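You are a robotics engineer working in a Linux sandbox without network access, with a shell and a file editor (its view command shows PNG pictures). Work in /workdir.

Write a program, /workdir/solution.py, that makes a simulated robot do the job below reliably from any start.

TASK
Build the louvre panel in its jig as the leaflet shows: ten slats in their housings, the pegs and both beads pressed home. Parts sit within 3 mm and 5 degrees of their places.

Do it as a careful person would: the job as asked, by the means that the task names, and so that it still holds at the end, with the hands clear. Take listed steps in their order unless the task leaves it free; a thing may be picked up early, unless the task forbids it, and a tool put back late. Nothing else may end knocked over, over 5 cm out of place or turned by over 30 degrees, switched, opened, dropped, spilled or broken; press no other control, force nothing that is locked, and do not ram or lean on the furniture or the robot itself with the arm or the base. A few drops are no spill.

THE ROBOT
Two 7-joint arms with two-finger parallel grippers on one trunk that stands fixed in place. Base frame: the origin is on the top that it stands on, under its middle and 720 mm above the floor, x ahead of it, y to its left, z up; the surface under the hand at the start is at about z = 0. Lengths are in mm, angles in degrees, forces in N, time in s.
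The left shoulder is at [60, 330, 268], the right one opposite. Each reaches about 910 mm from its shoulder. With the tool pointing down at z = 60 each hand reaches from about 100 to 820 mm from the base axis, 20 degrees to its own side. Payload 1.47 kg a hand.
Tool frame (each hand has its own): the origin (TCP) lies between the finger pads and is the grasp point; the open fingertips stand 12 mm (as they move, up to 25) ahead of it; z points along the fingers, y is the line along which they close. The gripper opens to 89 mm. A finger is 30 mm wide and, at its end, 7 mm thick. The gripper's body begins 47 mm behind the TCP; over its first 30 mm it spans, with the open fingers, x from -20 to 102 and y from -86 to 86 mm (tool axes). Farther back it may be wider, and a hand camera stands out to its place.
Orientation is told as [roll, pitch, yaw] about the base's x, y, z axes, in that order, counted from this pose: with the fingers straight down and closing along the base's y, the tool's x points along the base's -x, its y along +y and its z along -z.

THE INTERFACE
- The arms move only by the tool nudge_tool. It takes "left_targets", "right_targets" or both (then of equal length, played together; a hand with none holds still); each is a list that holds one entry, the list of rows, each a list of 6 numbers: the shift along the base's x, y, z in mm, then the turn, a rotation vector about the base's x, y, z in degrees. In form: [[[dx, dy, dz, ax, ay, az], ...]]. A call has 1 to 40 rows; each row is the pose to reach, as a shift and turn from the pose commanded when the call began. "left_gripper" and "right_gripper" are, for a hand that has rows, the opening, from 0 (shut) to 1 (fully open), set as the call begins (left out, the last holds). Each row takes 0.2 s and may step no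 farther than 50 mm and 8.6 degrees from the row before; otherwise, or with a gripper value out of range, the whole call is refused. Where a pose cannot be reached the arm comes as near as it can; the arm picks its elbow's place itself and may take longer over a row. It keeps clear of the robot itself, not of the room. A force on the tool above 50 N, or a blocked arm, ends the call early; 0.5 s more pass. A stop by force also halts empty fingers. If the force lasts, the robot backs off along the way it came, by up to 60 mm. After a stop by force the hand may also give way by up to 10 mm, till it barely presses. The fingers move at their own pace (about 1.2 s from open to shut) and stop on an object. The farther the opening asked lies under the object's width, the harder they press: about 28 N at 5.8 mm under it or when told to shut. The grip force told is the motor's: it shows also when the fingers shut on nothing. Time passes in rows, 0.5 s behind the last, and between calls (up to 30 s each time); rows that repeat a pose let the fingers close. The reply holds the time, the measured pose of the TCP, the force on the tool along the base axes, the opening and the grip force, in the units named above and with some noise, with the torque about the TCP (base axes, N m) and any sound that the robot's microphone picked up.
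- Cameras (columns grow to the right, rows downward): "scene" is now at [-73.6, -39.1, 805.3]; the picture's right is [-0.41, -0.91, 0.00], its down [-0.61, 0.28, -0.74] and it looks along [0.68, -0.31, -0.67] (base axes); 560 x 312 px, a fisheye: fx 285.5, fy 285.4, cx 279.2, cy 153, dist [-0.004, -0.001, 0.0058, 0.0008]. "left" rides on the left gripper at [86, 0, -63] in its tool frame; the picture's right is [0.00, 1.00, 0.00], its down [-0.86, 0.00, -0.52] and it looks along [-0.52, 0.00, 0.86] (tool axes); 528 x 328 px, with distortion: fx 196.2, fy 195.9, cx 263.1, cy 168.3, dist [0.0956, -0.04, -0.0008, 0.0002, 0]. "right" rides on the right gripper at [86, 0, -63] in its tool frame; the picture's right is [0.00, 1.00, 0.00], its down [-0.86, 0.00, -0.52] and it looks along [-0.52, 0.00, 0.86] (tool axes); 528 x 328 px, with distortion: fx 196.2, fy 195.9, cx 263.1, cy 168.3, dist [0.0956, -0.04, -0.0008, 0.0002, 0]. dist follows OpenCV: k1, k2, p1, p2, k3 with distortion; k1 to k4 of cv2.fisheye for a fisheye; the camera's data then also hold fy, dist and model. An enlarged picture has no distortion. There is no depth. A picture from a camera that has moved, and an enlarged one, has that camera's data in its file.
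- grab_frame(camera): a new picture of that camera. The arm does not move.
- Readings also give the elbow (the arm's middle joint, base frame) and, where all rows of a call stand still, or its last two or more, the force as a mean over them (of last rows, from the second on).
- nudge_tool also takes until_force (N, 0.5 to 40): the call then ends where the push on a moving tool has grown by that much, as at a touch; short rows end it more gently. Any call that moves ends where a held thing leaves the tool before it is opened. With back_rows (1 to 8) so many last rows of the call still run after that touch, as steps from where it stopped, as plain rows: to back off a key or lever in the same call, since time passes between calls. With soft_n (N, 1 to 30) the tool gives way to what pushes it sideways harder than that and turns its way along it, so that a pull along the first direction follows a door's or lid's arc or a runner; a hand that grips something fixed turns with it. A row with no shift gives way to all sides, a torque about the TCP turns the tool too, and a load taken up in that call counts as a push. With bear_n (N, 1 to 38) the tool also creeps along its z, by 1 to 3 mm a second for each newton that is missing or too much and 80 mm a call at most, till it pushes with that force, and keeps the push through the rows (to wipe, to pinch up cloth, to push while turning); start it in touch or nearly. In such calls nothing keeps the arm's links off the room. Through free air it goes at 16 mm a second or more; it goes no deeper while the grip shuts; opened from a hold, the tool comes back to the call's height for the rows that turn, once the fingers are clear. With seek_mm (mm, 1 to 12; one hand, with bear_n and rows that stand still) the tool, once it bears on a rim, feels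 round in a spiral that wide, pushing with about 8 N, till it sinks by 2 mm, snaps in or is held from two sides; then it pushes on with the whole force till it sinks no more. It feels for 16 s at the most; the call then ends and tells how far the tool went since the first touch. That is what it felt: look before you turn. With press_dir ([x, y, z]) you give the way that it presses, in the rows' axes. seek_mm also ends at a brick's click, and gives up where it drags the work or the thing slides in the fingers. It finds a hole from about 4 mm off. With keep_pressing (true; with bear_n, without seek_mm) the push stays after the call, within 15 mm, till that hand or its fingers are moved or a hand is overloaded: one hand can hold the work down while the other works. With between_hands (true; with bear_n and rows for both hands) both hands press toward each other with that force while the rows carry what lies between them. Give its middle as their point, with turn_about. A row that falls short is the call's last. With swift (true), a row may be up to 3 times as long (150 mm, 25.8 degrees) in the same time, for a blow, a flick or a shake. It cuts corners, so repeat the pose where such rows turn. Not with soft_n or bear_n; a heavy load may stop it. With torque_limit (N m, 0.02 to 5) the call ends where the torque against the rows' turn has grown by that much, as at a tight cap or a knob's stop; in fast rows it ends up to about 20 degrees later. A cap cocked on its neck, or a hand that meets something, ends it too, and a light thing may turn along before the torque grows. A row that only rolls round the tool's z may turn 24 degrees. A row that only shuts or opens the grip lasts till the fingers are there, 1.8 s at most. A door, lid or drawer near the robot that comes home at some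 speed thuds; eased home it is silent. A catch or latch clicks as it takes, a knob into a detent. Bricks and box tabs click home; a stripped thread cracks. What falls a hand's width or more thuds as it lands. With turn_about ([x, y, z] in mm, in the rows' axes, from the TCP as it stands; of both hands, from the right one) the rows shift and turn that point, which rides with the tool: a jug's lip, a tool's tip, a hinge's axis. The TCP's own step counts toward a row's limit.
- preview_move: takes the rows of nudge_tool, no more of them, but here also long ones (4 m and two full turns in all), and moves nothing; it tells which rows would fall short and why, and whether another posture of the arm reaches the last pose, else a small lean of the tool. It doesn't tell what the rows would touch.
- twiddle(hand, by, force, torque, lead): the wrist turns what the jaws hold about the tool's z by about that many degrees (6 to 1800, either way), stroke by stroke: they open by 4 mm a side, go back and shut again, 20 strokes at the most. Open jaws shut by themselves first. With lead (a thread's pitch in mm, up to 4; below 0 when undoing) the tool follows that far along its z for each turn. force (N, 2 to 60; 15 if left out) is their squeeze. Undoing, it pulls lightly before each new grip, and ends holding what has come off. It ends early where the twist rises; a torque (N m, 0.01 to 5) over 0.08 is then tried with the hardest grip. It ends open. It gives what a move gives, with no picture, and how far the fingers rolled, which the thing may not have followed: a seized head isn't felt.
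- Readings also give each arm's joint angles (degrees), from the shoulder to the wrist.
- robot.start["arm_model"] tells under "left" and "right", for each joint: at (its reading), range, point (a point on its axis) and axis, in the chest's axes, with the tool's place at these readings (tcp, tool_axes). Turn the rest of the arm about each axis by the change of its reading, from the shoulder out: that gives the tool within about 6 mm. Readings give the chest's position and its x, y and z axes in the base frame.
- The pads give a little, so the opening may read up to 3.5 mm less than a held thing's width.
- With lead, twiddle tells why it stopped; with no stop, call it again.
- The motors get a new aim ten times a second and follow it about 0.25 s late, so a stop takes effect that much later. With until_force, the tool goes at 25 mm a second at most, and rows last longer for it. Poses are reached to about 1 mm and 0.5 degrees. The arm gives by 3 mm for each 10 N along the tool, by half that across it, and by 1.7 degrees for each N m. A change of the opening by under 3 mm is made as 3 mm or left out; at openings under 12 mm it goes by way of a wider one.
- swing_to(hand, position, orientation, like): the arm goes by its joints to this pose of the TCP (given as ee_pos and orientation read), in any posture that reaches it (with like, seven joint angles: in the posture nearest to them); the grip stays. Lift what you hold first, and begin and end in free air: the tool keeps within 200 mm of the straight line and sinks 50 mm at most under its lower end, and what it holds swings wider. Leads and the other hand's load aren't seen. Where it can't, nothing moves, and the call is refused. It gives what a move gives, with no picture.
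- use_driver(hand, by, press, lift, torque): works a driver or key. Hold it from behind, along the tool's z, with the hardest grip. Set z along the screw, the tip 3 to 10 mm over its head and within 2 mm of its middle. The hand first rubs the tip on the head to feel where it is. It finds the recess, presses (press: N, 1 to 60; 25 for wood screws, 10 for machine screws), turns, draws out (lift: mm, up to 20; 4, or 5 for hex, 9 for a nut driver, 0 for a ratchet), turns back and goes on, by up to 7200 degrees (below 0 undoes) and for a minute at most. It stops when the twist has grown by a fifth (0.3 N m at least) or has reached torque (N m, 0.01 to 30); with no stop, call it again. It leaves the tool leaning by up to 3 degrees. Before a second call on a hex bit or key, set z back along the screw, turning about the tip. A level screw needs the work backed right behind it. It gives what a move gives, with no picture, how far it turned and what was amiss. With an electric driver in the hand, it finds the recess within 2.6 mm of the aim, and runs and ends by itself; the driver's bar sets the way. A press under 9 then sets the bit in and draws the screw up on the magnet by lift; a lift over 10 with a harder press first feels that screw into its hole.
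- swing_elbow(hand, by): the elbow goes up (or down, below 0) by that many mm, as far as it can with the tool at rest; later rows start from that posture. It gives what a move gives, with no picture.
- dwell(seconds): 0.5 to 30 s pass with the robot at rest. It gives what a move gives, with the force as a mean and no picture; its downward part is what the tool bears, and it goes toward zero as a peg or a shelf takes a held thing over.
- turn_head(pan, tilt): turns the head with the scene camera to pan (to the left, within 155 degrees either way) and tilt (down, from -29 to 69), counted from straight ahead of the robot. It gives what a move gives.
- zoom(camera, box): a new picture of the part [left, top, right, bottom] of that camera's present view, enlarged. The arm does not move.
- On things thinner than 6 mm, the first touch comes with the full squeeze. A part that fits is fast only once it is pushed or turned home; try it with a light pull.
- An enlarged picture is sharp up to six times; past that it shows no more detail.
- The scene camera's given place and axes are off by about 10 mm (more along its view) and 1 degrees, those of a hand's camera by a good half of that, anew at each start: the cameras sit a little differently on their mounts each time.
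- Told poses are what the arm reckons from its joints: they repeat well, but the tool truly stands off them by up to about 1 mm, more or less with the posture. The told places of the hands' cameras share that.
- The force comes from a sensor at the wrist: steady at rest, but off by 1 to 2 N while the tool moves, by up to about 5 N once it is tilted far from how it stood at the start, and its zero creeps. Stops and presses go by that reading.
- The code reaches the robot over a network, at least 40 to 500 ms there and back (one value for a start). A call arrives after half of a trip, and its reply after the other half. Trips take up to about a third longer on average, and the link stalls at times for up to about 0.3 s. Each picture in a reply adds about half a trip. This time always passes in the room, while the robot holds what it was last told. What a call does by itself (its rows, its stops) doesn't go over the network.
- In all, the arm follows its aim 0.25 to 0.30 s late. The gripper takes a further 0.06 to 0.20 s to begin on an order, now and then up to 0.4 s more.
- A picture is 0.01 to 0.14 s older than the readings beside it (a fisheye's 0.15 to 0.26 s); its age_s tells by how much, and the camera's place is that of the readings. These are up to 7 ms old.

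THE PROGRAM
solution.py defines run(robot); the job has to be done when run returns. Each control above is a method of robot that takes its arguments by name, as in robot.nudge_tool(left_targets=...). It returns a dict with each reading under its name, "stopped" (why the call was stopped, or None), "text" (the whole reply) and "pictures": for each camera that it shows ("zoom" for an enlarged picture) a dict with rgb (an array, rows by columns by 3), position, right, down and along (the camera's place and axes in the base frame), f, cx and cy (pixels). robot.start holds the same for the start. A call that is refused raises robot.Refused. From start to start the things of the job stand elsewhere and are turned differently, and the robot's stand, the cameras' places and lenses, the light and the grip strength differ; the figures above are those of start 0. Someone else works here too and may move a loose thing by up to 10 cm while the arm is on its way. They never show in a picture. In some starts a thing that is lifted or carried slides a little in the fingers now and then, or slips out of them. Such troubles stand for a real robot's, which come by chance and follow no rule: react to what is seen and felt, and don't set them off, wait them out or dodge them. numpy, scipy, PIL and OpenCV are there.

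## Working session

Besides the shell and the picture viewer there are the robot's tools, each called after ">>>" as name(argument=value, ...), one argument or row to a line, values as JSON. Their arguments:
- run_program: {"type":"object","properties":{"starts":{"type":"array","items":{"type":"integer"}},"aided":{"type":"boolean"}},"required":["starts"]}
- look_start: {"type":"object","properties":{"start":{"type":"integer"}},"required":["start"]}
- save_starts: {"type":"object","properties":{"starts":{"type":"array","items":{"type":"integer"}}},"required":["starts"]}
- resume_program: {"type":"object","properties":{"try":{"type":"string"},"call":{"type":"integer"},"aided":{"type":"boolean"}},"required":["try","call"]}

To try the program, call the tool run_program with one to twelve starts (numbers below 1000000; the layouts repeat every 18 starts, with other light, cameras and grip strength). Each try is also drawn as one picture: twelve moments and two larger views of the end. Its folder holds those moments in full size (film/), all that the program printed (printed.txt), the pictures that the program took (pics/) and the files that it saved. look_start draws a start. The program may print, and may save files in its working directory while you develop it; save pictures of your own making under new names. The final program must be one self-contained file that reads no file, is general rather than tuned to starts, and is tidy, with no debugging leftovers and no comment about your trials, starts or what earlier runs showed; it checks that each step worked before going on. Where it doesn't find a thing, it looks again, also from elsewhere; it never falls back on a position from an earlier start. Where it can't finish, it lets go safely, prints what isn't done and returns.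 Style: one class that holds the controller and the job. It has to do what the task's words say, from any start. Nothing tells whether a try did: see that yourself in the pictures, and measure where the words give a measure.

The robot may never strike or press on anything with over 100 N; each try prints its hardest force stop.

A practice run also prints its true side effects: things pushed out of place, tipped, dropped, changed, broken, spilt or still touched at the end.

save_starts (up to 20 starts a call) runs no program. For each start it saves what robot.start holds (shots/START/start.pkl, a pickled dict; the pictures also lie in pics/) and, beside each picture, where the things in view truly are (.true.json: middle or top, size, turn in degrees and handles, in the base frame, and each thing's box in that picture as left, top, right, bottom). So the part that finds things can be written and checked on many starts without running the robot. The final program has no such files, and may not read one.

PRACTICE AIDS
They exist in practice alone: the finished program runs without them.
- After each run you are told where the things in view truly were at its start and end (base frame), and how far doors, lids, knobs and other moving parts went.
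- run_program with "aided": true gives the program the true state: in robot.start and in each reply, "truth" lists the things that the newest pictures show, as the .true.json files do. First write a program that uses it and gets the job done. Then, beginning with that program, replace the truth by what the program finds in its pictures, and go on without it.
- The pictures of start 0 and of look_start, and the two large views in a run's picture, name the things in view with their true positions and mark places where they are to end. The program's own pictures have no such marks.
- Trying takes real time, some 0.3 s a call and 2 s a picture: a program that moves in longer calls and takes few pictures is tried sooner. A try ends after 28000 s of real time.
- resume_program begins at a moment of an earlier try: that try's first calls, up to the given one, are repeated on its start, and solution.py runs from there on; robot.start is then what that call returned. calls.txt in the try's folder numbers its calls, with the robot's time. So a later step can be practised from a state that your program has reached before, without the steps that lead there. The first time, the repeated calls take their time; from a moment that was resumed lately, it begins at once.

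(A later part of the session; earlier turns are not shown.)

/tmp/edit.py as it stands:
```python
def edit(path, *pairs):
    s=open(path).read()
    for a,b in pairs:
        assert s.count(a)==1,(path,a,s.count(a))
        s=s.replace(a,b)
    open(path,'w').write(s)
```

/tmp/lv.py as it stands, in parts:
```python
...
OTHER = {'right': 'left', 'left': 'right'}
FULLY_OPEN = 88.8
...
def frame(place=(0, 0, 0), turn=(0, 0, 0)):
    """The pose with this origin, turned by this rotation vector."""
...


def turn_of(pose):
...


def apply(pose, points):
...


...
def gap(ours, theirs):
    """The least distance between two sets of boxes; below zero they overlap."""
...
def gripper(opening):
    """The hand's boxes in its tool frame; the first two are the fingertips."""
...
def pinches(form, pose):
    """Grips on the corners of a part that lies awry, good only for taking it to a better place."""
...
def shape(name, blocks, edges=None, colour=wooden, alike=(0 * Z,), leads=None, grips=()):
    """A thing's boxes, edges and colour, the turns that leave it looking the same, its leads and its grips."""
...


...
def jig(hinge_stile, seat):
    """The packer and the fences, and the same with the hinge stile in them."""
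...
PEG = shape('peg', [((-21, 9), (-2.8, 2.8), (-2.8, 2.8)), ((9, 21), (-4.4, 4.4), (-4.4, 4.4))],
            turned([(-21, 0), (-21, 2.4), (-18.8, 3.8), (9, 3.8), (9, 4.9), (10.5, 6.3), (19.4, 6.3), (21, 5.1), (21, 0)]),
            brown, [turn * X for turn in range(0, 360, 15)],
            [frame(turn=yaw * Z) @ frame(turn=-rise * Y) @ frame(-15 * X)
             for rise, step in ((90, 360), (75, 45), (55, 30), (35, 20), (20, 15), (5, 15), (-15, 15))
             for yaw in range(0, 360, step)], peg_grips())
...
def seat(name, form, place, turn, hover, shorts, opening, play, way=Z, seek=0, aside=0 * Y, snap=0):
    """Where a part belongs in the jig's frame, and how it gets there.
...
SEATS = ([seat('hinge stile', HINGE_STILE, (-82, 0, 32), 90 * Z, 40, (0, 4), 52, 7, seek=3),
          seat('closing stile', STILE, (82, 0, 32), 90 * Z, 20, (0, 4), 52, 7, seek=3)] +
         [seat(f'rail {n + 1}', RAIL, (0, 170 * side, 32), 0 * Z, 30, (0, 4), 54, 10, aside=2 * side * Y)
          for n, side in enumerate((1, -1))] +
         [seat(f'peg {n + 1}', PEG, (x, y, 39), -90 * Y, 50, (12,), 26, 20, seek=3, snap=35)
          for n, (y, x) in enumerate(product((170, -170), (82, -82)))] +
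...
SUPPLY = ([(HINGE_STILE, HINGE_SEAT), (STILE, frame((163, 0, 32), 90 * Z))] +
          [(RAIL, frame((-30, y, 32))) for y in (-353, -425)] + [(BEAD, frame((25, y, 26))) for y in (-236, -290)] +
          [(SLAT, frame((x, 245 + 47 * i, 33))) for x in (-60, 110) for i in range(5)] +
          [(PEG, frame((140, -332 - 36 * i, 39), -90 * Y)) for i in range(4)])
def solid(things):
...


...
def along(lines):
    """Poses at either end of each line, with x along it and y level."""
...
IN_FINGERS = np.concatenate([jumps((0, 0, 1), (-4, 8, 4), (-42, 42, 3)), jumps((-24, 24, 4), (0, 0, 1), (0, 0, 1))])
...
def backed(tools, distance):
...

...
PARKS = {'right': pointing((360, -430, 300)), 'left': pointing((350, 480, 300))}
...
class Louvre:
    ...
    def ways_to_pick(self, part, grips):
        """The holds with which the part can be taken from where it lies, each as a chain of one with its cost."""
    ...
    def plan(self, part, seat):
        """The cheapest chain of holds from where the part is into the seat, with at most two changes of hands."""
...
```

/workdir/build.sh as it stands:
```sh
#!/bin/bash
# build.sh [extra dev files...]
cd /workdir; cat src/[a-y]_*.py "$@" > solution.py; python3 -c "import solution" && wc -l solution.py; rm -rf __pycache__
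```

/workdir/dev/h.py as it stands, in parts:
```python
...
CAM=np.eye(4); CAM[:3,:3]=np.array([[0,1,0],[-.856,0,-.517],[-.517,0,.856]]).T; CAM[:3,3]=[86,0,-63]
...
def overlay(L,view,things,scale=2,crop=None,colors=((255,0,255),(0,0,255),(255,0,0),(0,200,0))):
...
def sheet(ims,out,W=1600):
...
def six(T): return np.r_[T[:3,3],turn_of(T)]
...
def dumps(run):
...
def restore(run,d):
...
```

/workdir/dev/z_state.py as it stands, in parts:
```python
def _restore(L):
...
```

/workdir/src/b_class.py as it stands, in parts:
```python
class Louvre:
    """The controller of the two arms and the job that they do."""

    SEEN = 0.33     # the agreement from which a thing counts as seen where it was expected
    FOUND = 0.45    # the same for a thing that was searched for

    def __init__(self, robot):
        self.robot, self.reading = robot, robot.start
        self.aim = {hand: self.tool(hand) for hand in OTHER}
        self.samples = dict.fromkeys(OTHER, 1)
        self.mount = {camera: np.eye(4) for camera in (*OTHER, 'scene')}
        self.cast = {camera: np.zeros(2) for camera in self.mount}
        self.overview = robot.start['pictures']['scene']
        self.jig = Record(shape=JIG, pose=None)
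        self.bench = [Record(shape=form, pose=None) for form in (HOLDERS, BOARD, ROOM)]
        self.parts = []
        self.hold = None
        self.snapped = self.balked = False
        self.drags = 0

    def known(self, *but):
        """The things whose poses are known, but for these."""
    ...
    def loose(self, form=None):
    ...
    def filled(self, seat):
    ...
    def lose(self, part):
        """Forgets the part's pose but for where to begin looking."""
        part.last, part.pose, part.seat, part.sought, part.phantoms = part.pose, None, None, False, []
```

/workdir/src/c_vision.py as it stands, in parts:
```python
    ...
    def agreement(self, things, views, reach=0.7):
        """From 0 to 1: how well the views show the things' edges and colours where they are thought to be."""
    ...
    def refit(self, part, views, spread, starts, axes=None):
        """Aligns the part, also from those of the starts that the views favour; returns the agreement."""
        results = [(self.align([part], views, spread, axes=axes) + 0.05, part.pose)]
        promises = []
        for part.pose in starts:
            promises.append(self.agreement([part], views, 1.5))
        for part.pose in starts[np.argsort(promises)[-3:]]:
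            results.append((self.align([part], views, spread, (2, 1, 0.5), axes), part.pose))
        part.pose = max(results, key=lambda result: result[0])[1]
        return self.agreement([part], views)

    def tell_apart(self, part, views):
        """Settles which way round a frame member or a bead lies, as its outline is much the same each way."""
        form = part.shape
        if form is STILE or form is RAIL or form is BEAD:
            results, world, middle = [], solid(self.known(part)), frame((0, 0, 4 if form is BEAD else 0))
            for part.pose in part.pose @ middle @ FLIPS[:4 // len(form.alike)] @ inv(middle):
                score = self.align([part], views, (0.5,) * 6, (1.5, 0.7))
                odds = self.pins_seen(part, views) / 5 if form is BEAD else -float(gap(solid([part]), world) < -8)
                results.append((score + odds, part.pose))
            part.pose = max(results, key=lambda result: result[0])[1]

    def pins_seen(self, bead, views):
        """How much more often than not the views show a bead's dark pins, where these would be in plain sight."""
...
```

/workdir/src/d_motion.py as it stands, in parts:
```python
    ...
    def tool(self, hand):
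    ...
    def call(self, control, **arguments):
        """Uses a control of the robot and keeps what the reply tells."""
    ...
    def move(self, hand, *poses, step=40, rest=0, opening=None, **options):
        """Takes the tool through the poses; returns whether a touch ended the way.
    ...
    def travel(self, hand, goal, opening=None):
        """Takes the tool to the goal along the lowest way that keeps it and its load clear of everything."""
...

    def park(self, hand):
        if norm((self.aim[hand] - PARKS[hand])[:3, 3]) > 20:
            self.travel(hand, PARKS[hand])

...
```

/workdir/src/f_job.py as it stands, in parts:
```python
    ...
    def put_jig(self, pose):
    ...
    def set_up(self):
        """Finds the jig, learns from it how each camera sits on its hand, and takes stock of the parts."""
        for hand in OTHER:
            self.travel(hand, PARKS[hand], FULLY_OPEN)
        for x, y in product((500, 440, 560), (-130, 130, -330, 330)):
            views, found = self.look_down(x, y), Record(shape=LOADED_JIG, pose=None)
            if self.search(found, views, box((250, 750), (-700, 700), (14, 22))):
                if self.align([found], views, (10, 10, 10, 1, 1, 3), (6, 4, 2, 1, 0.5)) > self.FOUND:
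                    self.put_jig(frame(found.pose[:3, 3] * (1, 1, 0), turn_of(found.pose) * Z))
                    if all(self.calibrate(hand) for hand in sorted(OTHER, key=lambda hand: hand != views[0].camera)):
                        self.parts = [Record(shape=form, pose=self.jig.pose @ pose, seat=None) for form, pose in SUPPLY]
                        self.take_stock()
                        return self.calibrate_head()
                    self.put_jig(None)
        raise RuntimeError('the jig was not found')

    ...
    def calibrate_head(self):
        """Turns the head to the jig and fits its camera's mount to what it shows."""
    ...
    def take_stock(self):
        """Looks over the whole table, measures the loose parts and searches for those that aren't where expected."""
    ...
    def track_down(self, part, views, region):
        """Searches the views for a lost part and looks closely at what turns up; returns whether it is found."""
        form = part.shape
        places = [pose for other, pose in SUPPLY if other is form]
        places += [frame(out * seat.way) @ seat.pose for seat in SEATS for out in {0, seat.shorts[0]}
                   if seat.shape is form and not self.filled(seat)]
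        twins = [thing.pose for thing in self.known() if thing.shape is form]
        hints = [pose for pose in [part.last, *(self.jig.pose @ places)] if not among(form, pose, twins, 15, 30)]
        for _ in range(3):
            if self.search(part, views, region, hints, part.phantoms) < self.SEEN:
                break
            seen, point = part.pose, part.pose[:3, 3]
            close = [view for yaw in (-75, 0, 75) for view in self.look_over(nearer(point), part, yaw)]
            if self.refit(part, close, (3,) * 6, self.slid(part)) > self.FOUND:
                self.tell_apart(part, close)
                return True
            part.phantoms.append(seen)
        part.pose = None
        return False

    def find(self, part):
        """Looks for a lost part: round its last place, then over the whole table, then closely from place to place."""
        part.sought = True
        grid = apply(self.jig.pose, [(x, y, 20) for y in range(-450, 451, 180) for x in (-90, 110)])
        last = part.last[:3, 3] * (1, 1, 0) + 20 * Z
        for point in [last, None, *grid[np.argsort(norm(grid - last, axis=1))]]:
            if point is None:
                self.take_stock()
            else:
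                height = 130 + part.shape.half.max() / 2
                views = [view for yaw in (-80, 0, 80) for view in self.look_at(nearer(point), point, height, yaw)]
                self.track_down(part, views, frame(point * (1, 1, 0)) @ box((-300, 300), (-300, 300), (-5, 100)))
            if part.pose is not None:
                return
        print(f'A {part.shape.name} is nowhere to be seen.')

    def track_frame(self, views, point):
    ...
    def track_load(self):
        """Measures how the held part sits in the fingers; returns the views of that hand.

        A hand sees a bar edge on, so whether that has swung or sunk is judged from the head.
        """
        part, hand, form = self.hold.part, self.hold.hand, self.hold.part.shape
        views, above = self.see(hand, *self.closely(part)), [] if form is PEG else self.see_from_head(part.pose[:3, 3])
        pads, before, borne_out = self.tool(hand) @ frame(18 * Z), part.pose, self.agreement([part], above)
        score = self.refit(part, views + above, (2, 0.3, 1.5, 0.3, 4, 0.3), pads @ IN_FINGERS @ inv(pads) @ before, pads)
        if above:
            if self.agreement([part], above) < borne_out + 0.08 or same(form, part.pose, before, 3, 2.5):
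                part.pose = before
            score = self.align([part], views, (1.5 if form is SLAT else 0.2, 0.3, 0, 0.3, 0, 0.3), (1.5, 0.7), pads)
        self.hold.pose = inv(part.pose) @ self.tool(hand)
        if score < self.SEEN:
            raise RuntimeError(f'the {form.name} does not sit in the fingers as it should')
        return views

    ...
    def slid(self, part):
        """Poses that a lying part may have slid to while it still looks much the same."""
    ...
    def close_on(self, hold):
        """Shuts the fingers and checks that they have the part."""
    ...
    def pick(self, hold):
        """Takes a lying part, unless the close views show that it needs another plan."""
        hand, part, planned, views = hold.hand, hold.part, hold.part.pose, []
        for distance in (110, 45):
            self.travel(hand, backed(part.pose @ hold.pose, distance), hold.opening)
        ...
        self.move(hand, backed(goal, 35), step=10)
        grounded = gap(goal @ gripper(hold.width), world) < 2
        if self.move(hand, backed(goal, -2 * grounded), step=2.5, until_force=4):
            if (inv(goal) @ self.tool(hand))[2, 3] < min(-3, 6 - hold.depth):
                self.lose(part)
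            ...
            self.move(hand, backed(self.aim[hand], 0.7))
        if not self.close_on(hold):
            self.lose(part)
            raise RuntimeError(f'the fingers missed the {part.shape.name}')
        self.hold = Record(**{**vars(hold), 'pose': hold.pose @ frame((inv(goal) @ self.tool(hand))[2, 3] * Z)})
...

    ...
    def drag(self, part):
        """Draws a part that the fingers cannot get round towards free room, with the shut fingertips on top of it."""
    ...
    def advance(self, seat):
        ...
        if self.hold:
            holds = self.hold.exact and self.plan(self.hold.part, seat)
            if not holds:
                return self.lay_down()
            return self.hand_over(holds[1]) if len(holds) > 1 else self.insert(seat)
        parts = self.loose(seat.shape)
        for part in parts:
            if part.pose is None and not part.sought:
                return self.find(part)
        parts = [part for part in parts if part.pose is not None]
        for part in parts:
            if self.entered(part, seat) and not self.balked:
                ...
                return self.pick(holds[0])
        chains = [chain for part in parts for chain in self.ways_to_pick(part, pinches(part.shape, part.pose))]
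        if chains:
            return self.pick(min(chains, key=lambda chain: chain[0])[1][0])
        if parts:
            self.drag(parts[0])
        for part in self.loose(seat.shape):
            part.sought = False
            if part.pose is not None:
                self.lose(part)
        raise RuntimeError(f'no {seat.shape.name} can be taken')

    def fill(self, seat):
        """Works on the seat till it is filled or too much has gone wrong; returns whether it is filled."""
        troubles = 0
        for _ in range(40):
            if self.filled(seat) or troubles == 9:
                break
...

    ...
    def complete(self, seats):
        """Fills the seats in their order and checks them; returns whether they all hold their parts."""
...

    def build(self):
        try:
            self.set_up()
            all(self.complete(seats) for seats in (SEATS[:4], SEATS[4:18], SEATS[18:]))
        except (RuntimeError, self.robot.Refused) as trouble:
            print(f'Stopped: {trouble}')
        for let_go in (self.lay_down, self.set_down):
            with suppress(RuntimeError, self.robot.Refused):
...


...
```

View /workdir/pics/v1.png

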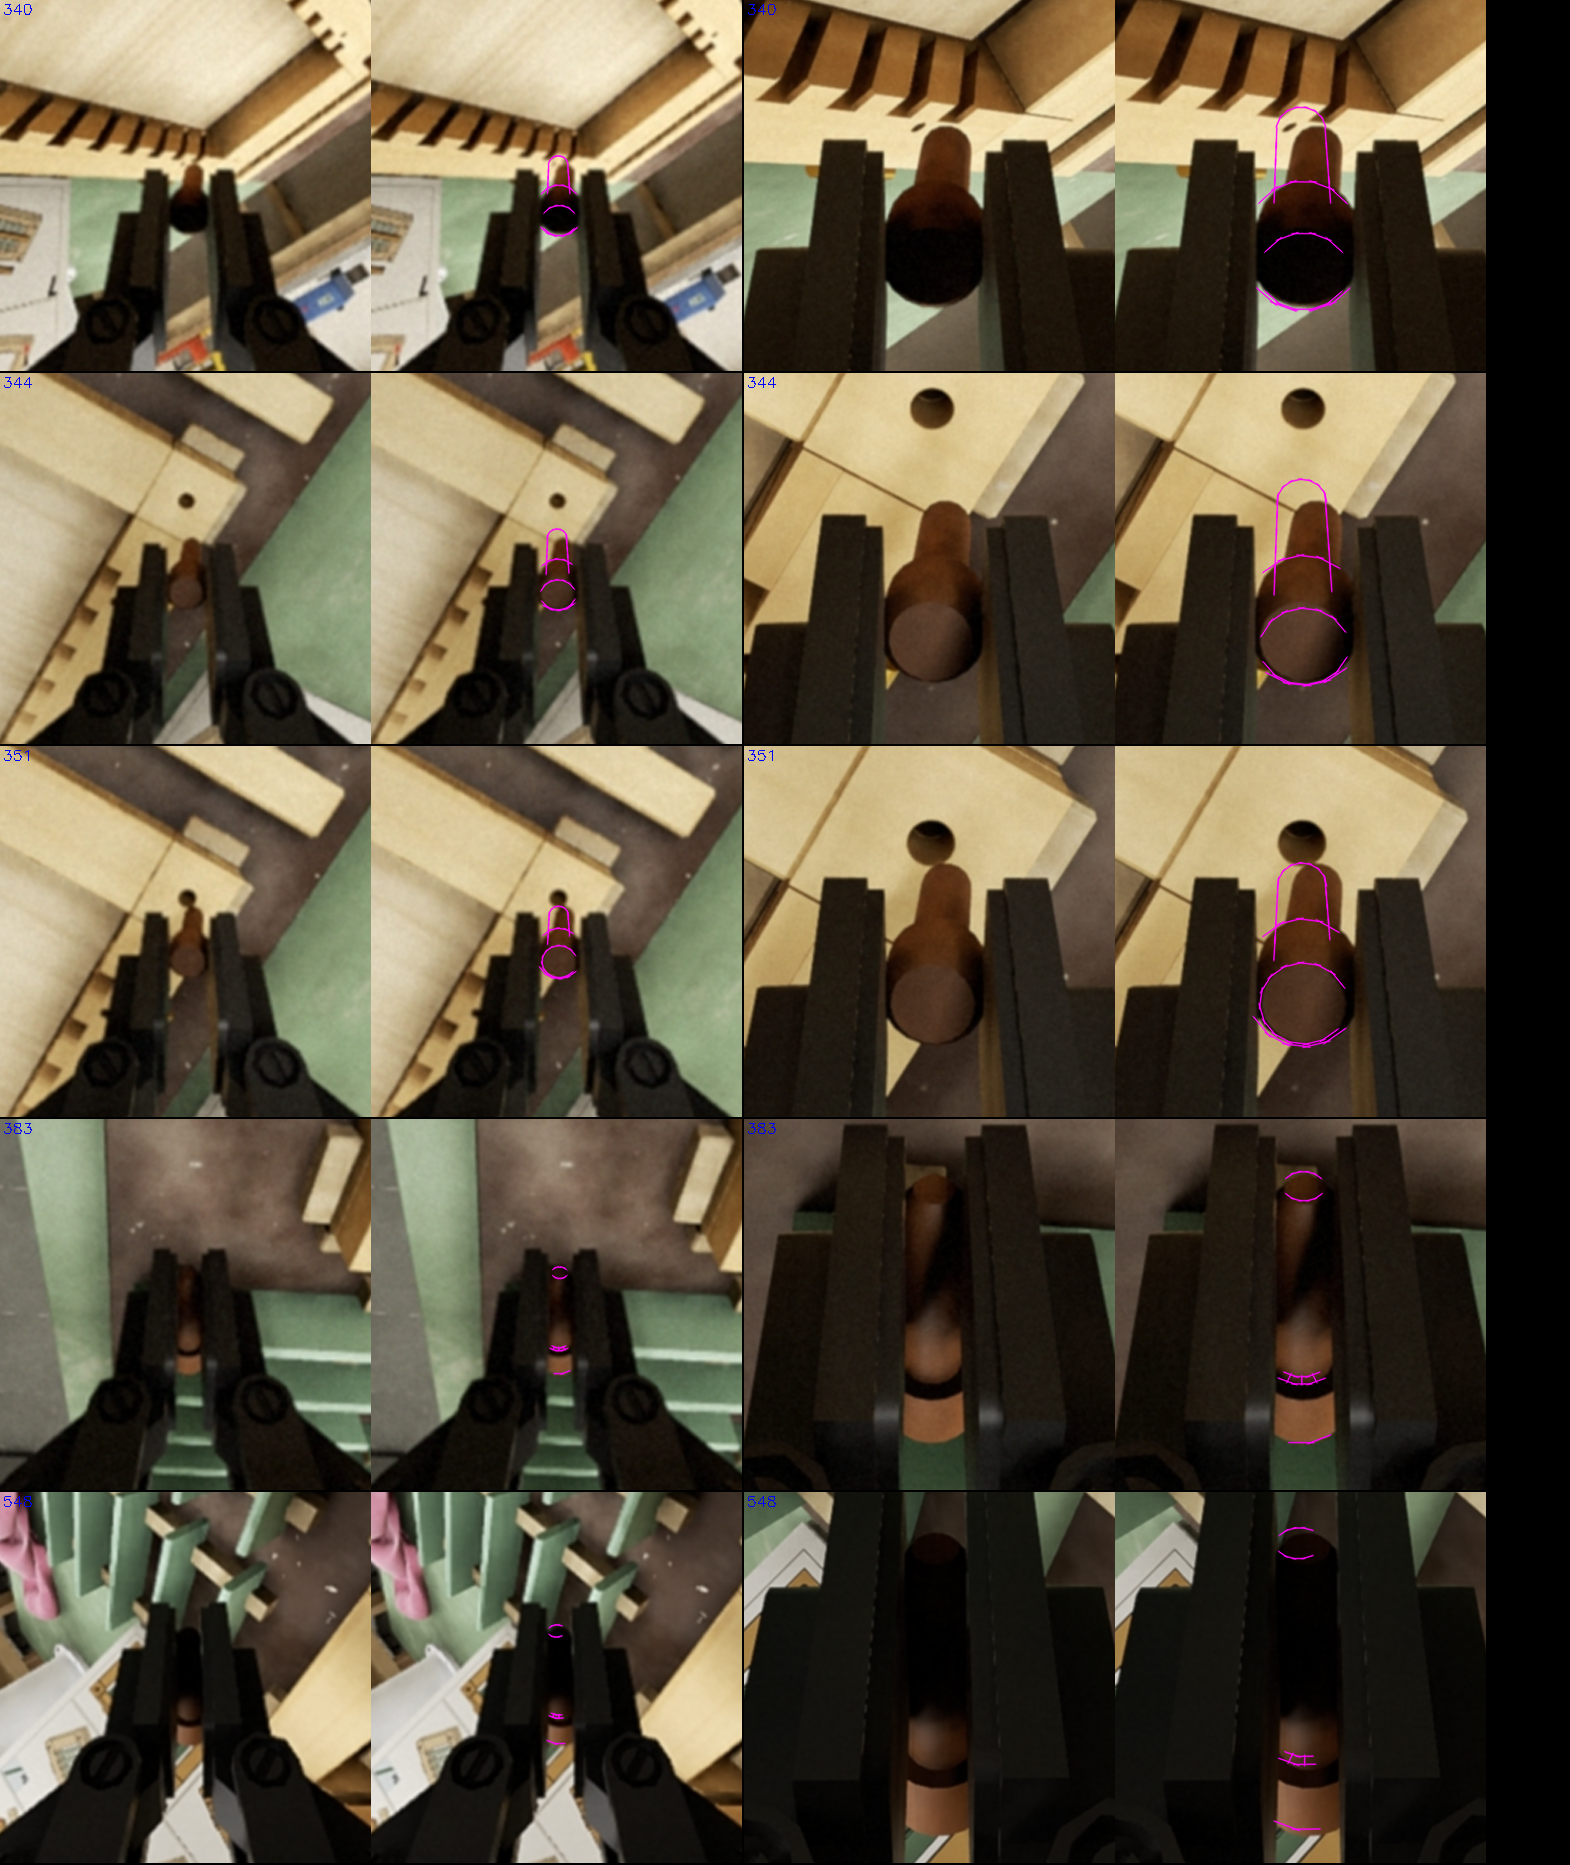

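```bash
cd /workdir/dev; cp -r ../src /tmp/src_before_040; python3 - <<'E'
from edit import edit
edit('../src/b_class.py',
("""    FOUND = 0.45    # the same for a thing that was searched for
""","""    FOUND = 0.45    # the same for a thing that was searched for
    GLIMPSED = 0.2  # the same for a peg in the shade between the fingers
"""),
("""        part.last, part.pose, part.seat, part.sought, part.phantoms = part.pose, None, None, False, []
""","""        part.last, part.pose, part.seat = part.pose, None, None
        part.sought, part.phantoms, part.likeliest = False, [], (self.SEEN, None)
"""))
edit('../src/d_motion.py',
("""    def park(self, hand):
""","""    def unroll(self, hand):
        \"\"\"Turns the wrist away from the nearer end of its range.\"\"\"
        turn = -8.0 * np.sign(self.reading[hand + '_joint angles'][6])
        self.call('nudge_tool', **{hand + '_targets': [[[0, 0, 0, 0, 0, turn * row] for row in range(1, 11)]]})
        self.aim[hand] = self.tool(hand)

    def park(self, hand):
"""))
edit('../src/c_vision.py',
("""            part.pose = max(results, key=lambda result: result[0])[1]

    def pins_seen""","""            part.pose = max(results, key=lambda result: result[0])[1]
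            self.level_out(part, views)

    def level_out(self, part, views):
        \"\"\"Takes a bar to lie on a face unless it is clearly rolled, as wood on wood may show only one edge.\"\"\"
        rolled, level = part.pose, along(apply(part.pose, [[0 * X, X]]))[0]
        roll, score = turn_of(inv(level) @ rolled)[0], self.agreement([part], views)
        face = 90 * round(roll / 90)
        if 3 < abs(roll - face) < 20:
            starts = level @ [frame((0, y, z), face * X) for y, z in product((0, -3, 3), (0, -8, -4, 4))]
            part.pose = starts[0]
            if self.refit(part, views, (2, 2, 2, 0, 0.5, 0.5), starts, level) < score - 0.12:
                part.pose = rolled

    def pins_seen"""))
edit('../src/f_job.py',
("""        for hand in OTHER:
            self.travel(hand, PARKS[hand], FULLY_OPEN)
        for x, y in product((500""","""        self.parts = []
        self.put_jig(None)
        for hand in OTHER:
            self.unroll(hand)
            self.travel(hand, PARKS[hand], FULLY_OPEN)
        for x, y in product((500"""),
("""                        self.parts = [Record(shape=form, pose=self.jig.pose @ pose, seat=None) for form, pose in SUPPLY]
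                        self.take_stock()
                        return self.calibrate_head()
""","""                        self.parts = [Record(shape=form, pose=self.jig.pose @ pose, seat=None, misses=0)
                                      for form, pose in SUPPLY]
                        self.take_stock()
                        self.calibrate_head()
                        return True
"""),
("""            if self.refit(part, close, (3,) * 6, self.slid(part)) > self.FOUND:
                self.tell_apart(part, close)
                return True
            part.phantoms.append(seen)
""","""            score = self.refit(part, close, (3,) * 6, self.slid(part))
            self.tell_apart(part, close)
            if score > self.FOUND:
                return True
            part.phantoms.append(seen)
            if score > part.likeliest[0]:
                part.likeliest = score, part.pose
"""),
("""        \"\"\"Looks for a lost part: round its last place, then over the whole table, then closely from place to place.\"\"\"
""","""        \"\"\"Looks for a lost part: round its last place, then over the whole table, then closely from place to place.

        If it shows clearly nowhere, it is taken to be the likeliest thing that turned up.
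        \"\"\"
"""),
("""        print(f'A {part.shape.name} is nowhere to be seen.')
""","""        part.pose = part.likeliest[1]
        if part.pose is None:
            print(f'A {part.shape.name} is nowhere to be seen.')
"""),
("""        score = self.refit(part, views + above, (2, 0.3, 1.5, 0.3, 4, 0.3), pads @ IN_FINGERS @ inv(pads) @ before, pads)
""","""        cant, needed = (2, self.GLIMPSED) if form is PEG else (0.3, self.SEEN)
        score = self.refit(part, views + above, (2, 0.3, 1.5, cant, 4, 0.3), pads @ IN_FINGERS @ inv(pads) @ before, pads)
"""),
("""        if score < self.SEEN:
            raise RuntimeError(f'the {form.name} does not sit""","""        if score < needed:
            raise RuntimeError(f'the {form.name} does not sit"""),
("""        \"\"\"Takes a lying part, unless the close views show that it needs another plan.\"\"\"
""","""        \"\"\"Takes a lying part, unless the close views show that it needs another plan; after a miss it reaches deeper.\"\"\"
"""),
("""        grounded = gap(goal @ gripper(hold.width), world) < 2
        if self.move(hand, backed(goal, -2 * grounded), step=2.5, until_force=4):
""","""        deeper = 2 * (gap(goal @ gripper(hold.width), world) < 2) + min(3 * part.misses, 6)
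        if self.move(hand, backed(goal, -deeper), step=2.5, until_force=4):
"""),
("""        if not self.close_on(hold):
            self.lose(part)
""","""        part.misses = 0 if self.close_on(hold) else part.misses + 1
        if part.misses:
            self.lose(part)
"""),
("""            holds = self.hold.exact and self.plan(self.hold.part, seat)
""","""            holds = self.hold.exact and self.hold.part.shape is seat.shape and self.plan(self.hold.part, seat)
"""),
("""        parts = self.loose(seat.shape)
        for part in parts:
            if part.pose is None and not part.sought:
                return self.find(part)
        parts = [part for part in parts if part.pose is not None]
""","""        for part in self.loose(seat.shape) + self.loose():
            if part.pose is None and not part.sought:
                return self.find(part)
        parts = [part for part in self.loose(seat.shape) if part.pose is not None]
"""),
("""        chains = [chain for part in parts for chain in self.ways_to_pick(part, pinches(part.shape, part.pose))]
        if chains:
            return self.pick(min(chains, key=lambda chain: chain[0])[1][0])
        if parts:
            self.drag(parts[0])
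        for part in self.loose(seat.shape):
""","""        return self.make_room(parts, seat.shape)

    def make_room(self, parts, form):
        \"\"\"Where none of the parts can be taken as it lies: moves one of them, or else what lies next to them.\"\"\"
        neighbours = [other for other in self.loose() if other.shape is not form and gap(solid([other]), solid(parts)) < 20]
        chains = [chain for part in parts for chain in self.ways_to_pick(part, pinches(form, part.pose))]
        chains = chains or [chain for other in neighbours for chain in self.ways_to_pick(other, other.shape.grips)]
        if chains:
            return self.pick(min(chains, key=lambda chain: chain[0])[1][0])
        if parts:
            self.drag(parts[0])
        for part in self.loose(form):
"""),
("f'no {seat.shape.name} can be taken'","f'no {form.name} can be taken'"),
("""        for _ in range(40):
            if self.filled(seat) or troubles == 9:""","""        for _ in range(60):
            if self.filled(seat) or troubles == 12:"""),
("""    def build(self):
        try:
            self.set_up()
            all(self.complete(seats) for seats in (SEATS[:4], SEATS[4:18], SEATS[18:]))
        except (RuntimeError, self.robot.Refused) as trouble:
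            print(f'Stopped: {trouble}')
""","""    def attempt(self, stage, *arguments):
        \"\"\"Runs a stage of the job, again if it is cut short; returns whether it is done.\"\"\"
        for _ in range(3):
            try:
                return stage(*arguments)
            except (RuntimeError, self.robot.Refused) as trouble:
                print(f'Cut short: {trouble}')
        return False

    def build(self):
        if self.attempt(self.set_up):
            all(self.attempt(self.complete, seats) for seats in (SEATS[:4], SEATS[4:18], SEATS[18:]))
"""))
E
cat state.py z_cont.py z_upto8.py; cat > p13.py <<'E'
from h import *
# held pegs: tight versus loose cant
out=[]
for run in sorted(glob.glob('../runs/03[189]*')):
    if not os.path.exists(run+'/dump.pkl'): continue
    for d in dumps(run):
        if d['name']=='refit' and d['held'] and d['part']>=16 and len(d['views'])==2 and np.allclose(d['args'][0][:2],(2,.3)):
            L,p,vs=restore(run,d); T=vs[0].told@inv(CAM); pads=T@frame(18*Z); r=[]
            for cant in (.3,2):
                p.pose=d['pose']; s=L.refit(p,vs,(2,.3,1.5,cant,4,.3),pads@IN_FINGERS@inv(pads)@d['pose'],pads); r+=[s,*apply(inv(pads)@p.pose,-21*X)]
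            out.append(r); 
            if abs(r[2]-r[6])>.6 or abs(r[1]-r[5])>.8 or r[4]<.36: print(run[-11:],d['call'],np.array(r))
out=np.array(out); print(len(out),out.mean(0),out.std(0))
E
timeout 500 python3 p13.py
```

```text
"""state.py run call [hand] -> dev/z_state.py with _restore(L): the controller's state at the last dump up to that call"""
from h import *
import base64
run,call=sys.argv[1],int(sys.argv[2]); hand=sys.argv[3] if len(sys.argv)>3 else None
d=[d for d in dumps(run) if d['call']<=call][-1]
s=dict(mount={k:v.tolist() for k,v in d['mount'].items()},cast={k:v.tolist() for k,v in d['cast'].items()},jig=d['jig'].tolist(),part=d['part'],
       parts=[(None if p is None else p.round(5).tolist(),n) for p,n in d['parts']],hand=hand)
open('/workdir/dev/z_state.py','w').write('''
def _restore(L):
    s=%r
    L.mount={k:np.array(v) for k,v in s['mount'].items()}; L.cast={k:np.array(v) for k,v in s['cast'].items()}; L.put_jig(np.array(s['jig']))
    L.parts=[Record(shape=f,pose=L.jig.pose@q if p is None else np.array(p),seat=next((x for x in SEATS if x.name==n),None),misses=0) for (f,q),(p,n) in zip(SUPPLY,s['parts'])]
    for part,(p,n) in zip(L.parts,s['parts']):
        if p is None: L.lose(part)
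    L.overview=L.call('grab_frame',camera='scene')['pictures']['scene']
    if s['hand']:
        p=L.parts[s['part']]; w=L.width(s['hand'])
        L.hold=Record(hand=s['hand'],part=p,pose=inv(p.pose)@L.tool(s['hand']),width=w,opening=w+14,exact=True)
'''%s)
print(d['call'],d['name'],d['part'])
def _main(L):
    _restore(L)
    L.set_up = lambda: None
    L.build()
def _main(L):
    _restore(L)
    print([L.fill(seat) for seat in SEATS[:8]])
031_start24 225 [ 0.36  0.95 -0.02 38.04  0.35  0.99 -0.03 38.04]
038_start55 244 [ 0.43 -3.36  1.03 36.78  0.44 -9.33  0.61 43.88]
038_start56 269 [ 0.21 -6.94  1.79 37.16  0.4  -6.67 -0.18 36.97]
039_start58 210 [ 0.48  2.6  -0.   36.06  0.49  0.69  0.61 36.3 ]
039_start59 189 [ 0.49 -0.53 -0.99 38.11  0.47  1.02 -1.39 38.06]
039_start60 325 [ 0.36  7.72 -0.56  2.62  0.35  7.72 -0.54  2.62]
039_start60 328 [ 0.36  7.24 -0.    3.17  0.35  7.24  0.01  3.17]
039_start60 340 [  0.23  -9.81   0.1   38.87   0.48 -14.2    2.43  37.64]
039_start60 344 [  0.3  -13.79   0.25  37.64   0.53 -13.95   2.48  37.52]
039_start60 348 [  0.34 -14.27   0.23  37.93   0.53 -14.42   2.29  37.91]
039_start60 351 [  0.32 -14.01   0.12  38.44   0.54 -14.56   2.29  38.11]
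039_start60 383 [ 0.35  6.85 -0.07  2.18  0.35  6.84 -0.06  2.18]
039_start60 548 [ 0.3   8.08 -0.64 -0.14  0.3   8.08 -0.63 -0.13]
039_start60 551 [ 0.27  4.92 -0.46  4.04  0.26  4.94 -0.47  4.02]
198 [ 0.54  0.09  0.   36.79  0.55  0.03  0.05 36.81] [0.09 6.05 0.32 7.18 0.07 6.14 0.47 7.2 ]
```

```bash
cd /workdir/dev; sed -i 's/L.set_up = lambda: None/L.set_up = lambda: True/' z_cont.py; grep -n -B6 -A8 "#244$" ../runs/038_start55/log.txt | cut -c1-170; cat > p14.py <<'E'
from h import *
run='../runs/038_start55'; d=next(d for d in dumps(run) if d['call']==244); L,p,vs=restore(run,d); T=vs[0].told@inv(CAM); pads=T@frame(18*Z); ims=[]
for cant in (.3,2):
    p.pose=d['pose']; s=L.refit(p,vs,(2,.3,1.5,cant,4,.3),pads@IN_FINGERS@inv(pads)@d['pose'],pads); print(six(inv(pads)@p.pose),p.pose[:3,3]); ims.append(overlay(L,vs[1],[p],2,60))
sheet(ims,'/workdir/pics/v1.png',900)
E
python3 p14.py
```

```text
158-  frame 0.71 [497.41, -127.84, -0.05]
159-  JITTER [-1.1 -1.8  0. ] -0.80
160-  . #238 r {'until_force': 5} [580.6, -295.3, 105.8] F [-0.8, 0.1, 0.1] T [0.0, -0.09, 0.0] w 12.8 J [29, 20, -27, 115, 13, 47, -6] row 13 (right hand): TOUCH; the co
161-  . #239 r {'bear_n': 10, 'seek_mm': 3} [581.3, -294.2, 101.5] F [-2.5, -3.1, 7.9] T [-0.18, -0.05, 0.01] w 12.8 J [28, 20, -25, 116, 12, 46, -6]  ['the right tool we
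162-  !! insert it does not go in
163- > insert peg 3 t=459
164:   refit 0.43 last 0.36 peg@[ 577.4 -296.5  110.1    0.5  -90.4   -0.2] err [-2.6 -1.5 -2.9] yaw 103.0 tilt 1 #244
165-   held [  34.3    1.4   -3.  -126.3    0.8 -127.3]
166-  frame 0.68 [497.58, -127.49, -0.01]
167-   refit 0.57 last 0.49 peg@[ 580.2 -297.2   90.2   -0.2  -89.9   -0. ] err [-1.8 -1.2 -1.8] yaw 103.0 tilt 1 #247
168-   held [  33.6    1.2   -2.4 -126.1    0.9 -127.5]
169-  frame 0.70 [497.61, -128.0, 0.01]
170-  . #249 r {'until_force': 5} [581.7, -297.2, 99.7] F [-1.0, 0.1, -0.1] T [-0.05, -0.12, 0.01] w 12.8 J [27, 21, -25, 115, 12, 46, -5] row 14 (right hand): TOUCH; the
171-  . #250 r {'bear_n': 10, 'seek_mm': 3} [582.7, -297.3, 88.9] F [-1.5, 0.1, 0.5] T [-0.01, -0.17, 0.0] w 12.8 J [26, 22, -24, 115, 12, 45, -6] row 10 (right hand): it
172- > press peg@[ 579.7 -298.    55.3    0.   -90.     0. ] peg 3 35 t=475
[  -3.2     1.08   15.78  127.46    0.96 -126.47] [ 577.35 -296.53  110.11]
[  -4.9     1.26   23.36 -139.3    -2.34  112.45] [ 575.75 -296.69  102.51]
```

View /workdir/pics/v1.png

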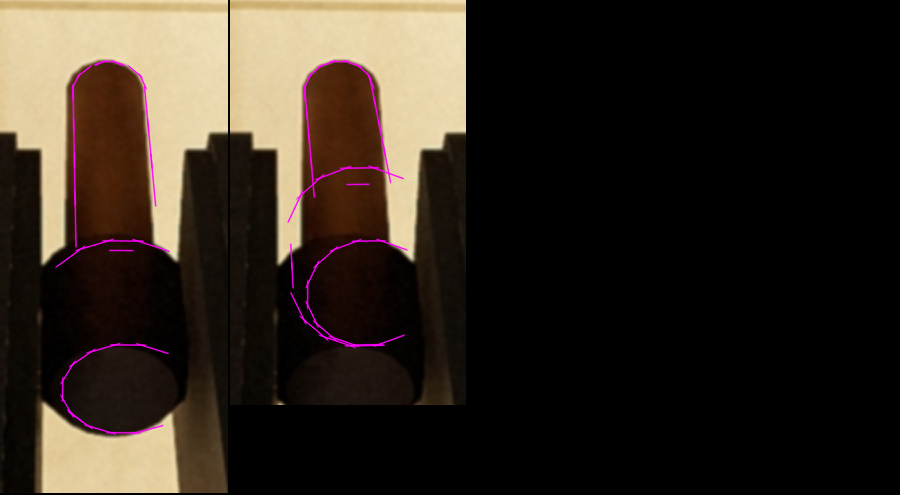

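```bash
cd /workdir/dev; sed -i 's/for cant in (.3,2):/for sp in ((2,.3,1.5,.3,4,.3),(2,1,1.5,2,4,1)):/; s/(2,.3,1.5,cant,4,.3)/sp/' p13.py; timeout 500 python3 p13.py
```

```text
031_start24 225 [ 0.36  0.95 -0.02 38.04  0.36  0.93 -0.   38.09]
038_start56 269 [ 0.21 -6.94  1.79 37.16  0.56 -6.09  0.14 36.23]
039_start58 210 [ 0.48  2.6  -0.   36.06  0.5   0.77  0.42 36.25]
039_start59 189 [ 0.49 -0.53 -0.99 38.11  0.46  1.21 -1.54 38.01]
039_start60 328 [ 0.36  7.24 -0.    3.17  0.34  7.18 -0.02  3.25]
039_start60 340 [  0.23  -9.81   0.1   38.87   0.48 -14.15   2.38  37.56]
039_start60 344 [  0.3  -13.79   0.25  37.64   0.52 -13.96   2.47  37.52]
039_start60 348 [  0.34 -14.27   0.23  37.93   0.55 -14.41   2.3   37.92]
039_start60 351 [  0.32 -14.01   0.12  38.44   0.53 -14.46   2.28  37.98]
039_start60 383 [ 0.35  6.85 -0.07  2.18  0.34  6.81 -0.32  2.15]
039_start60 548 [ 0.3   8.08 -0.64 -0.14  0.27  8.11 -0.63 -0.16]
039_start60 551 [ 0.27  4.92 -0.46  4.04  0.22  7.74  0.02  0.01]
198 [ 0.54  0.09  0.   36.79  0.55  0.1   0.06 36.73] [0.09 6.05 0.32 7.18 0.08 6.11 0.48 7.27]
```

```bash
cd /workdir/dev; python3 - <<'E'
from edit import edit
edit('../src/b_class.py',("""    SEEN = 0.33     # the""","""    SEEN = 0.33      # the"""),("FOUND = 0.45    #","FOUND = 0.45     #"),("GLIMPSED = 0.2  #","GLIMPSED = 0.15  #"))
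edit('../src/f_job.py',
("""        cant, needed = (2, self.GLIMPSED) if form is PEG else (0.3, self.SEEN)
        score = self.refit(part, views + above, (2, 0.3, 1.5, cant, 4, 0.3), pads @ IN_FINGERS @ inv(pads) @ before, pads)
""","""        spread = (2, 1, 1.5, 2, 4, 0.3) if form is PEG else (2, 0.3, 1.5, 0.3, 4, 0.3)
        score = self.refit(part, views + above, spread, pads @ IN_FINGERS @ inv(pads) @ before, pads)
"""),
("if score < needed:","if score < (self.GLIMPSED if form is PEG else self.SEEN):"))
E
python3 state.py ../runs/039_start59 325; cd ..; cat > dev/z_beads.py <<'E'
def _main(L):
    _restore(L)
    print([L.fill(seat) for seat in SEATS[:8]])
    print([L.fill(seat) for seat in SEATS[18:]])
E
./build.sh dev/z_log.py dev/z_state.py dev/z_beads.py
```

```text
325 refit 18
1606 solution.py
```

>>> resume_program(
  try="039_start59",
  call=325,
  aided=true,
)

```text
start 59: the program ran to its end; ended at 1014 s after 160 calls; force stops 0; side effects: none; picture: runs/041_start59/film.png
truly, at the start (base frame, mm): closing stile middle [660.0, -127.0, 32.0], turned 90.0 degrees; louvre rail middle [488.0, -603.0, 27.0], turned 106.0 degrees; louvre rail middle [467.0, -480.0, 32.0], turned 90.0 degrees; louvre slat middle [607.0, 118.0, 33.0], turned 90.0 degrees; louvre slat middle [607.0, 165.0, 33.0], turned 90.0 degrees; louvre slat middle [607.0, 212.0, 33.0], turned 90.0 degrees; louvre slat middle [607.0, 259.0, 33.0], turned 90.0 degrees; louvre slat middle [607.0, 306.0, 33.0], turned 90.0 degrees; louvre slat middle [437.0, 118.0, 33.0], turned 90.0 degrees; louvre slat middle [437.0, 165.0, 33.0], turned 90.0 degrees; louvre slat middle [437.0, 212.0, 33.0], turned 90.0 degrees; louvre slat middle [437.0, 259.0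, 33.0], turned 90.0 degrees; louvre slat middle [437.0, 306.0, 33.0], turned 90.0 degrees; cover bead middle [522.0, -417.0, 26.0], turned -180.0 degrees; oak peg middle [637.0, -567.0, 39.0], turned 90.0 degrees; oak peg middle [637.0, -531.0, 39.0], turned 90.0 degrees
truly, at the end (base frame, mm): closing stile middle [579.0, -127.0, 32.0], turned 90.0 degrees; louvre rail middle [497.0, -298.0, 32.0], turned 90.0 degrees; louvre rail middle [497.0, 43.0, 32.0], turned 90.0 degrees; louvre slat middle [607.0, 118.0, 33.0], turned 90.0 degrees; louvre slat middle [607.0, 165.0, 33.0], turned 90.0 degrees; louvre slat middle [607.0, 212.0, 33.0], turned 90.0 degrees; louvre slat middle [607.0, 259.0, 33.0], turned 90.0 degrees; louvre slat middle [607.0, 306.0, 33.0], turned 90.0 degrees; louvre slat middle [437.0, 118.0, 33.0], turned 90.0 degrees; louvre slat middle [437.0, 165.0, 33.0], turned 90.0 degrees; louvre slat middle [437.0, 212.0, 33.0], turned 90.0 degrees; louvre slat middle [437.0, 259.0, 33.0], turned 90.0 degrees; louvre slat middle [437.0, 306.0, 33.0], turned 90.0 degrees; cover bead middle [420.0, -127.0, 50.0], turned -90.0 degrees; oak peg middle [579.0, -297.0, 39.0], turned 105.0 degrees; oak peg middle [415.0, -297.0, 39.0], turned -57.0 degrees
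[True, True, True, True, True, True, True, True]
[True, True]
```

```bash
cd /workdir; grep -v "^ *frame\|^ *held" runs/041_start59/log.txt | cut -c1-150 | grep -v " \. #" | head -70; cd dev; python3 state.py ../runs/039_start58 855; cd ..; ./build.sh dev/z_log.py dev/z_state.py dev/z_cont.py; sed -n 845,852p runs/039_start58/calls.txt
```

```text
> fill hinge stile t=669
> fill closing stile t=669
> fill rail 1 t=669
> fill rail 2 t=669
> fill peg 1 t=669
> fill peg 2 t=669
> fill peg 3 t=669
> fill peg 4 t=669
 plan peg@[ 557.1 -337.8   20.8   -0.7   -4.9  -16. ] 0.1s
 > pick right grip [  0.    0.   26.1   0.    0.  180. ] w26 o44 of bead@[ 520.8 -363.6   26.1    0.     0.     0.1] t=669
  refit 0.81 last 0.81 bead@[ 520.8 -363.5   26.     0.    -0.     0.1] err [-1.2 53.5  0. ] yaw -180.0 tilt 0 #3
  refit 0.85 last 0.83 bead@[ 520.9 -363.4   25.9    0.    -0.1    0.1] err [-1.1 53.6 -0.1] yaw -180.0 tilt 0 #5
   refit 0.75 last 0.72 bead@[ 521.2 -363.8   76.5    0.2    0.5    0. ] err [-0.8 53.2 50.5] yaw -180.0 tilt 0 #11
 > lay_down t=688
 > find bead@None t=703
  search 0.81 bead@[ 656.  -159.4   23.6   -2.2    2.3  -89.6] err [134.  257.6  -2.4] yaw -180.0 tilt 0 1.7s
  refit 0.79 last 0.84 bead@[ 655.8 -159.2   23.3   -2.9    2.9  -89.6] err [133.8 257.8  -2.7] yaw -180.0 tilt 0 #27
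  refit 0.73 last 0.79 bead@[ 656.2 -159.2   23.2    0.     0.   -89.6] err [134.2 257.8  -2.8] yaw -180.0 tilt 0 #27
 plan peg@[ 557.1 -337.8   20.8   -0.7   -4.9  -15.9] 0.1s
 > pick right PINCH [  2.2 -11.1  25.9   7.6 -37.2 174.9] w13 o19 of peg@[ 557.1 -337.8   20.8   -0.7   -4.9  -15.9] t=730
  refit 0.64 last 0.63 peg@[ 556.7 -337.7   20.8   -0.7   -4.9  -15.8] err [-1.3 -0.7 -0.2] yaw -95.0 tilt 85 #30
  refit 0.65 last 0.55 peg@[ 556.6 -337.7   20.9   -0.7   -5.   -15.6] err [-1.4 -0.7 -0.1] yaw -95.0 tilt 85 #33
 > lay_down t=752
 > find peg@None t=764
  search 0.68 peg@[ 558.3 -489.1   21.8   -1.3   -6.2   -0.2] err [-0.7 -0.1  0.8] yaw -83.0 tilt 85 1.5s
  refit 0.70 last 0.66 peg@[ 558.  -489.2   21.5   -1.3   -5.2   -0.2] err [-1.  -0.2  0.5] yaw -83.0 tilt 85 #56
 plan peg@[ 558.  -489.2   21.5   -0.    -5.2   -0.1] 0.4s 
      right [-13.    0.   22.6   0.    0.  180. ] w8 
      left [ 37.5   3.1   3.1  88.5  47.8 115.4] w13
 > pick right grip [-13.    0.   22.6   0.    0.  180. ] w8 o26 of peg@[ 558.  -489.2   21.5   -0.    -5.2   -0.1] t=794
  refit 0.79 last 0.73 peg@[ 558.2 -489.2   21.4   -0.    -5.2   -0.2] err [-0.8 -0.2  0.4] yaw -83.0 tilt 85 #59
  refit 0.79 last 0.66 peg@[ 558.  -489.2   21.6   -0.    -5.2   -0.2] err [-1.  -0.2  0.6] yaw -83.0 tilt 85 #62
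   refit 0.70 last 0.63 peg@[ 558.4 -489.3   71.6    0.    -4.4   -0.1] err [-0.6 -0.3  0.6] yaw -86.0 tilt 86 #68
 plan peg@[ 558.4 -489.3   71.6    0.    -4.4   -0.1] 0.2s 
      right [ -13.5    0.2   21.1    1.4    0.1 -180. ] w8 
      left [ 37.5   3.1   3.1  88.5  47.8 115.4] w13
 > hand_over left grip [ 37.5   3.1   3.1  88.5  47.8 115.4] w13 o27 of peg@[ 558.4 -489.3   71.6    0.    -4.4   -0.1] t=814
   refit 0.71 last 0.63 peg@[544.5  76.8 124.   31.3 -24.1  77.4] err [-0.5 -1.2  1. ] yaw 28.0 tilt 55 #71
  refit 0.39 last 0.38 peg@[544.9  78.3 122.5  30.8 -23.6  77.8] err [-0.1  0.3 -0.5] yaw 28.0 tilt 55 #75
   refit 0.32 last 0.28 peg@[545.8  79.3 121.8  31.5 -26.2  80. ] err [ 0.8  1.3 -1.2] yaw 28.0 tilt 56 #83
 > insert peg 4 t=851
   refit 0.55 last 0.55 peg@[ 414.2 -296.9  109.2    2.7  -88.4   -2.3] err [0.2 0.1 0.2] yaw -57.0 tilt 4 #87
   refit 0.60 last 0.53 peg@[ 415.  -297.9   89.5    0.2  -89.6    0.1] err [0.  0.1 0.5] yaw -57.0 tilt 0 #90
 > press peg@[ 415.1 -297.3   52.5    0.   -90.     0. ] peg 4 35 t=878
> fill bead 1 t=903
 > pick right grip [ 0.   0.  26.1  0.   0.   0. ] w26 o44 of bead@[ 656.2 -159.2   23.2    0.     0.   -89.6] t=903
  refit 0.83 last 0.83 bead@[ 656.3 -159.2   23.2    0.     0.   -89.6] err [134.3 257.8  -2.8] yaw -180.0 tilt 0 #107
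  refit 0.87 last 0.84 bead@[ 656.4 -159.2   23.2    0.     0.   -89.6] err [134.4 257.8  -2.8] yaw -180.0 tilt 0 #109
   refit 0.77 last 0.74 bead@[ 656.  -158.9   74.4    0.2    0.2  -89.5] err [134.  258.1  48.4] yaw -180.0 tilt 0 #115
 > insert bead 1 t=922
   refit 0.73 last 0.73 bead@[ 573.9 -126.6   88.6   -0.     0.2   90.4] err [ 51.9 290.4  62.6] yaw -180.0 tilt 0 #119
   refit 0.71 last 0.68 bead@[ 572.6 -127.9   69.3    0.1    0.4   90.4] err [ 50.6 289.1  43.3] yaw -180.0 tilt 0 #122
 > press bead@[ 572.8 -128.5   50.8    0.    -0.    90.1] bead 1 36 t=940
> fill bead 2 t=958
 > pick right grip [  0.    0.   26.1   0.    0.  180. ] w26 o44 of bead@[ 520.9 -417.6   26.2   -0.    -0.     0.1] t=958
  refit 0.82 last 0.82 bead@[ 521.  -417.4   26.2   -0.    -0.1    0.1] err [-1.  -0.4  0.2] yaw -180.0 tilt 0 #134
  refit 0.85 last 0.82 bead@[ 521.1 -417.4   26.    -0.    -0.2    0.1] err [-0.9 -0.4  0. ] yaw -180.0 tilt 0 #136
   refit 0.76 last 0.71 bead@[ 520.6 -417.2   76.5   -0.3    0.8   -0. ] err [-1.4 -0.2  0.5] yaw -180.0 tilt 0 #142
 > insert bead 2 t=975
   refit 0.64 last 0.67 bead@[ 418.8 -127.    87.2    0.4   -0.3   90.3] err [-0.2 -0.  -0.8] yaw -90.0 tilt 0 #146
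   refit 0.67 last 0.65 bead@[ 418.7 -127.8   68.9    0.3   -0.1   90.2] err [-0.3 -0.8  0.9] yaw -90.0 tilt 0 #149
 > press bead@[ 419.5 -128.8   51.4   -0.    -0.    90.1] bead 2 36 t=995
END t=1013 calls 159 cpu 19
855 search 5
1606 solution.py
845 1763.5 s nudge_tool
846 1763.8 s grab_frame
847 1764.3 s zoom
848 1766.1 s nudge_tool
849 1768.0 s nudge_tool
850 1774.1 s nudge_tool
851 1774.4 s grab_frame
852 1778.0 s nudge_tool
```

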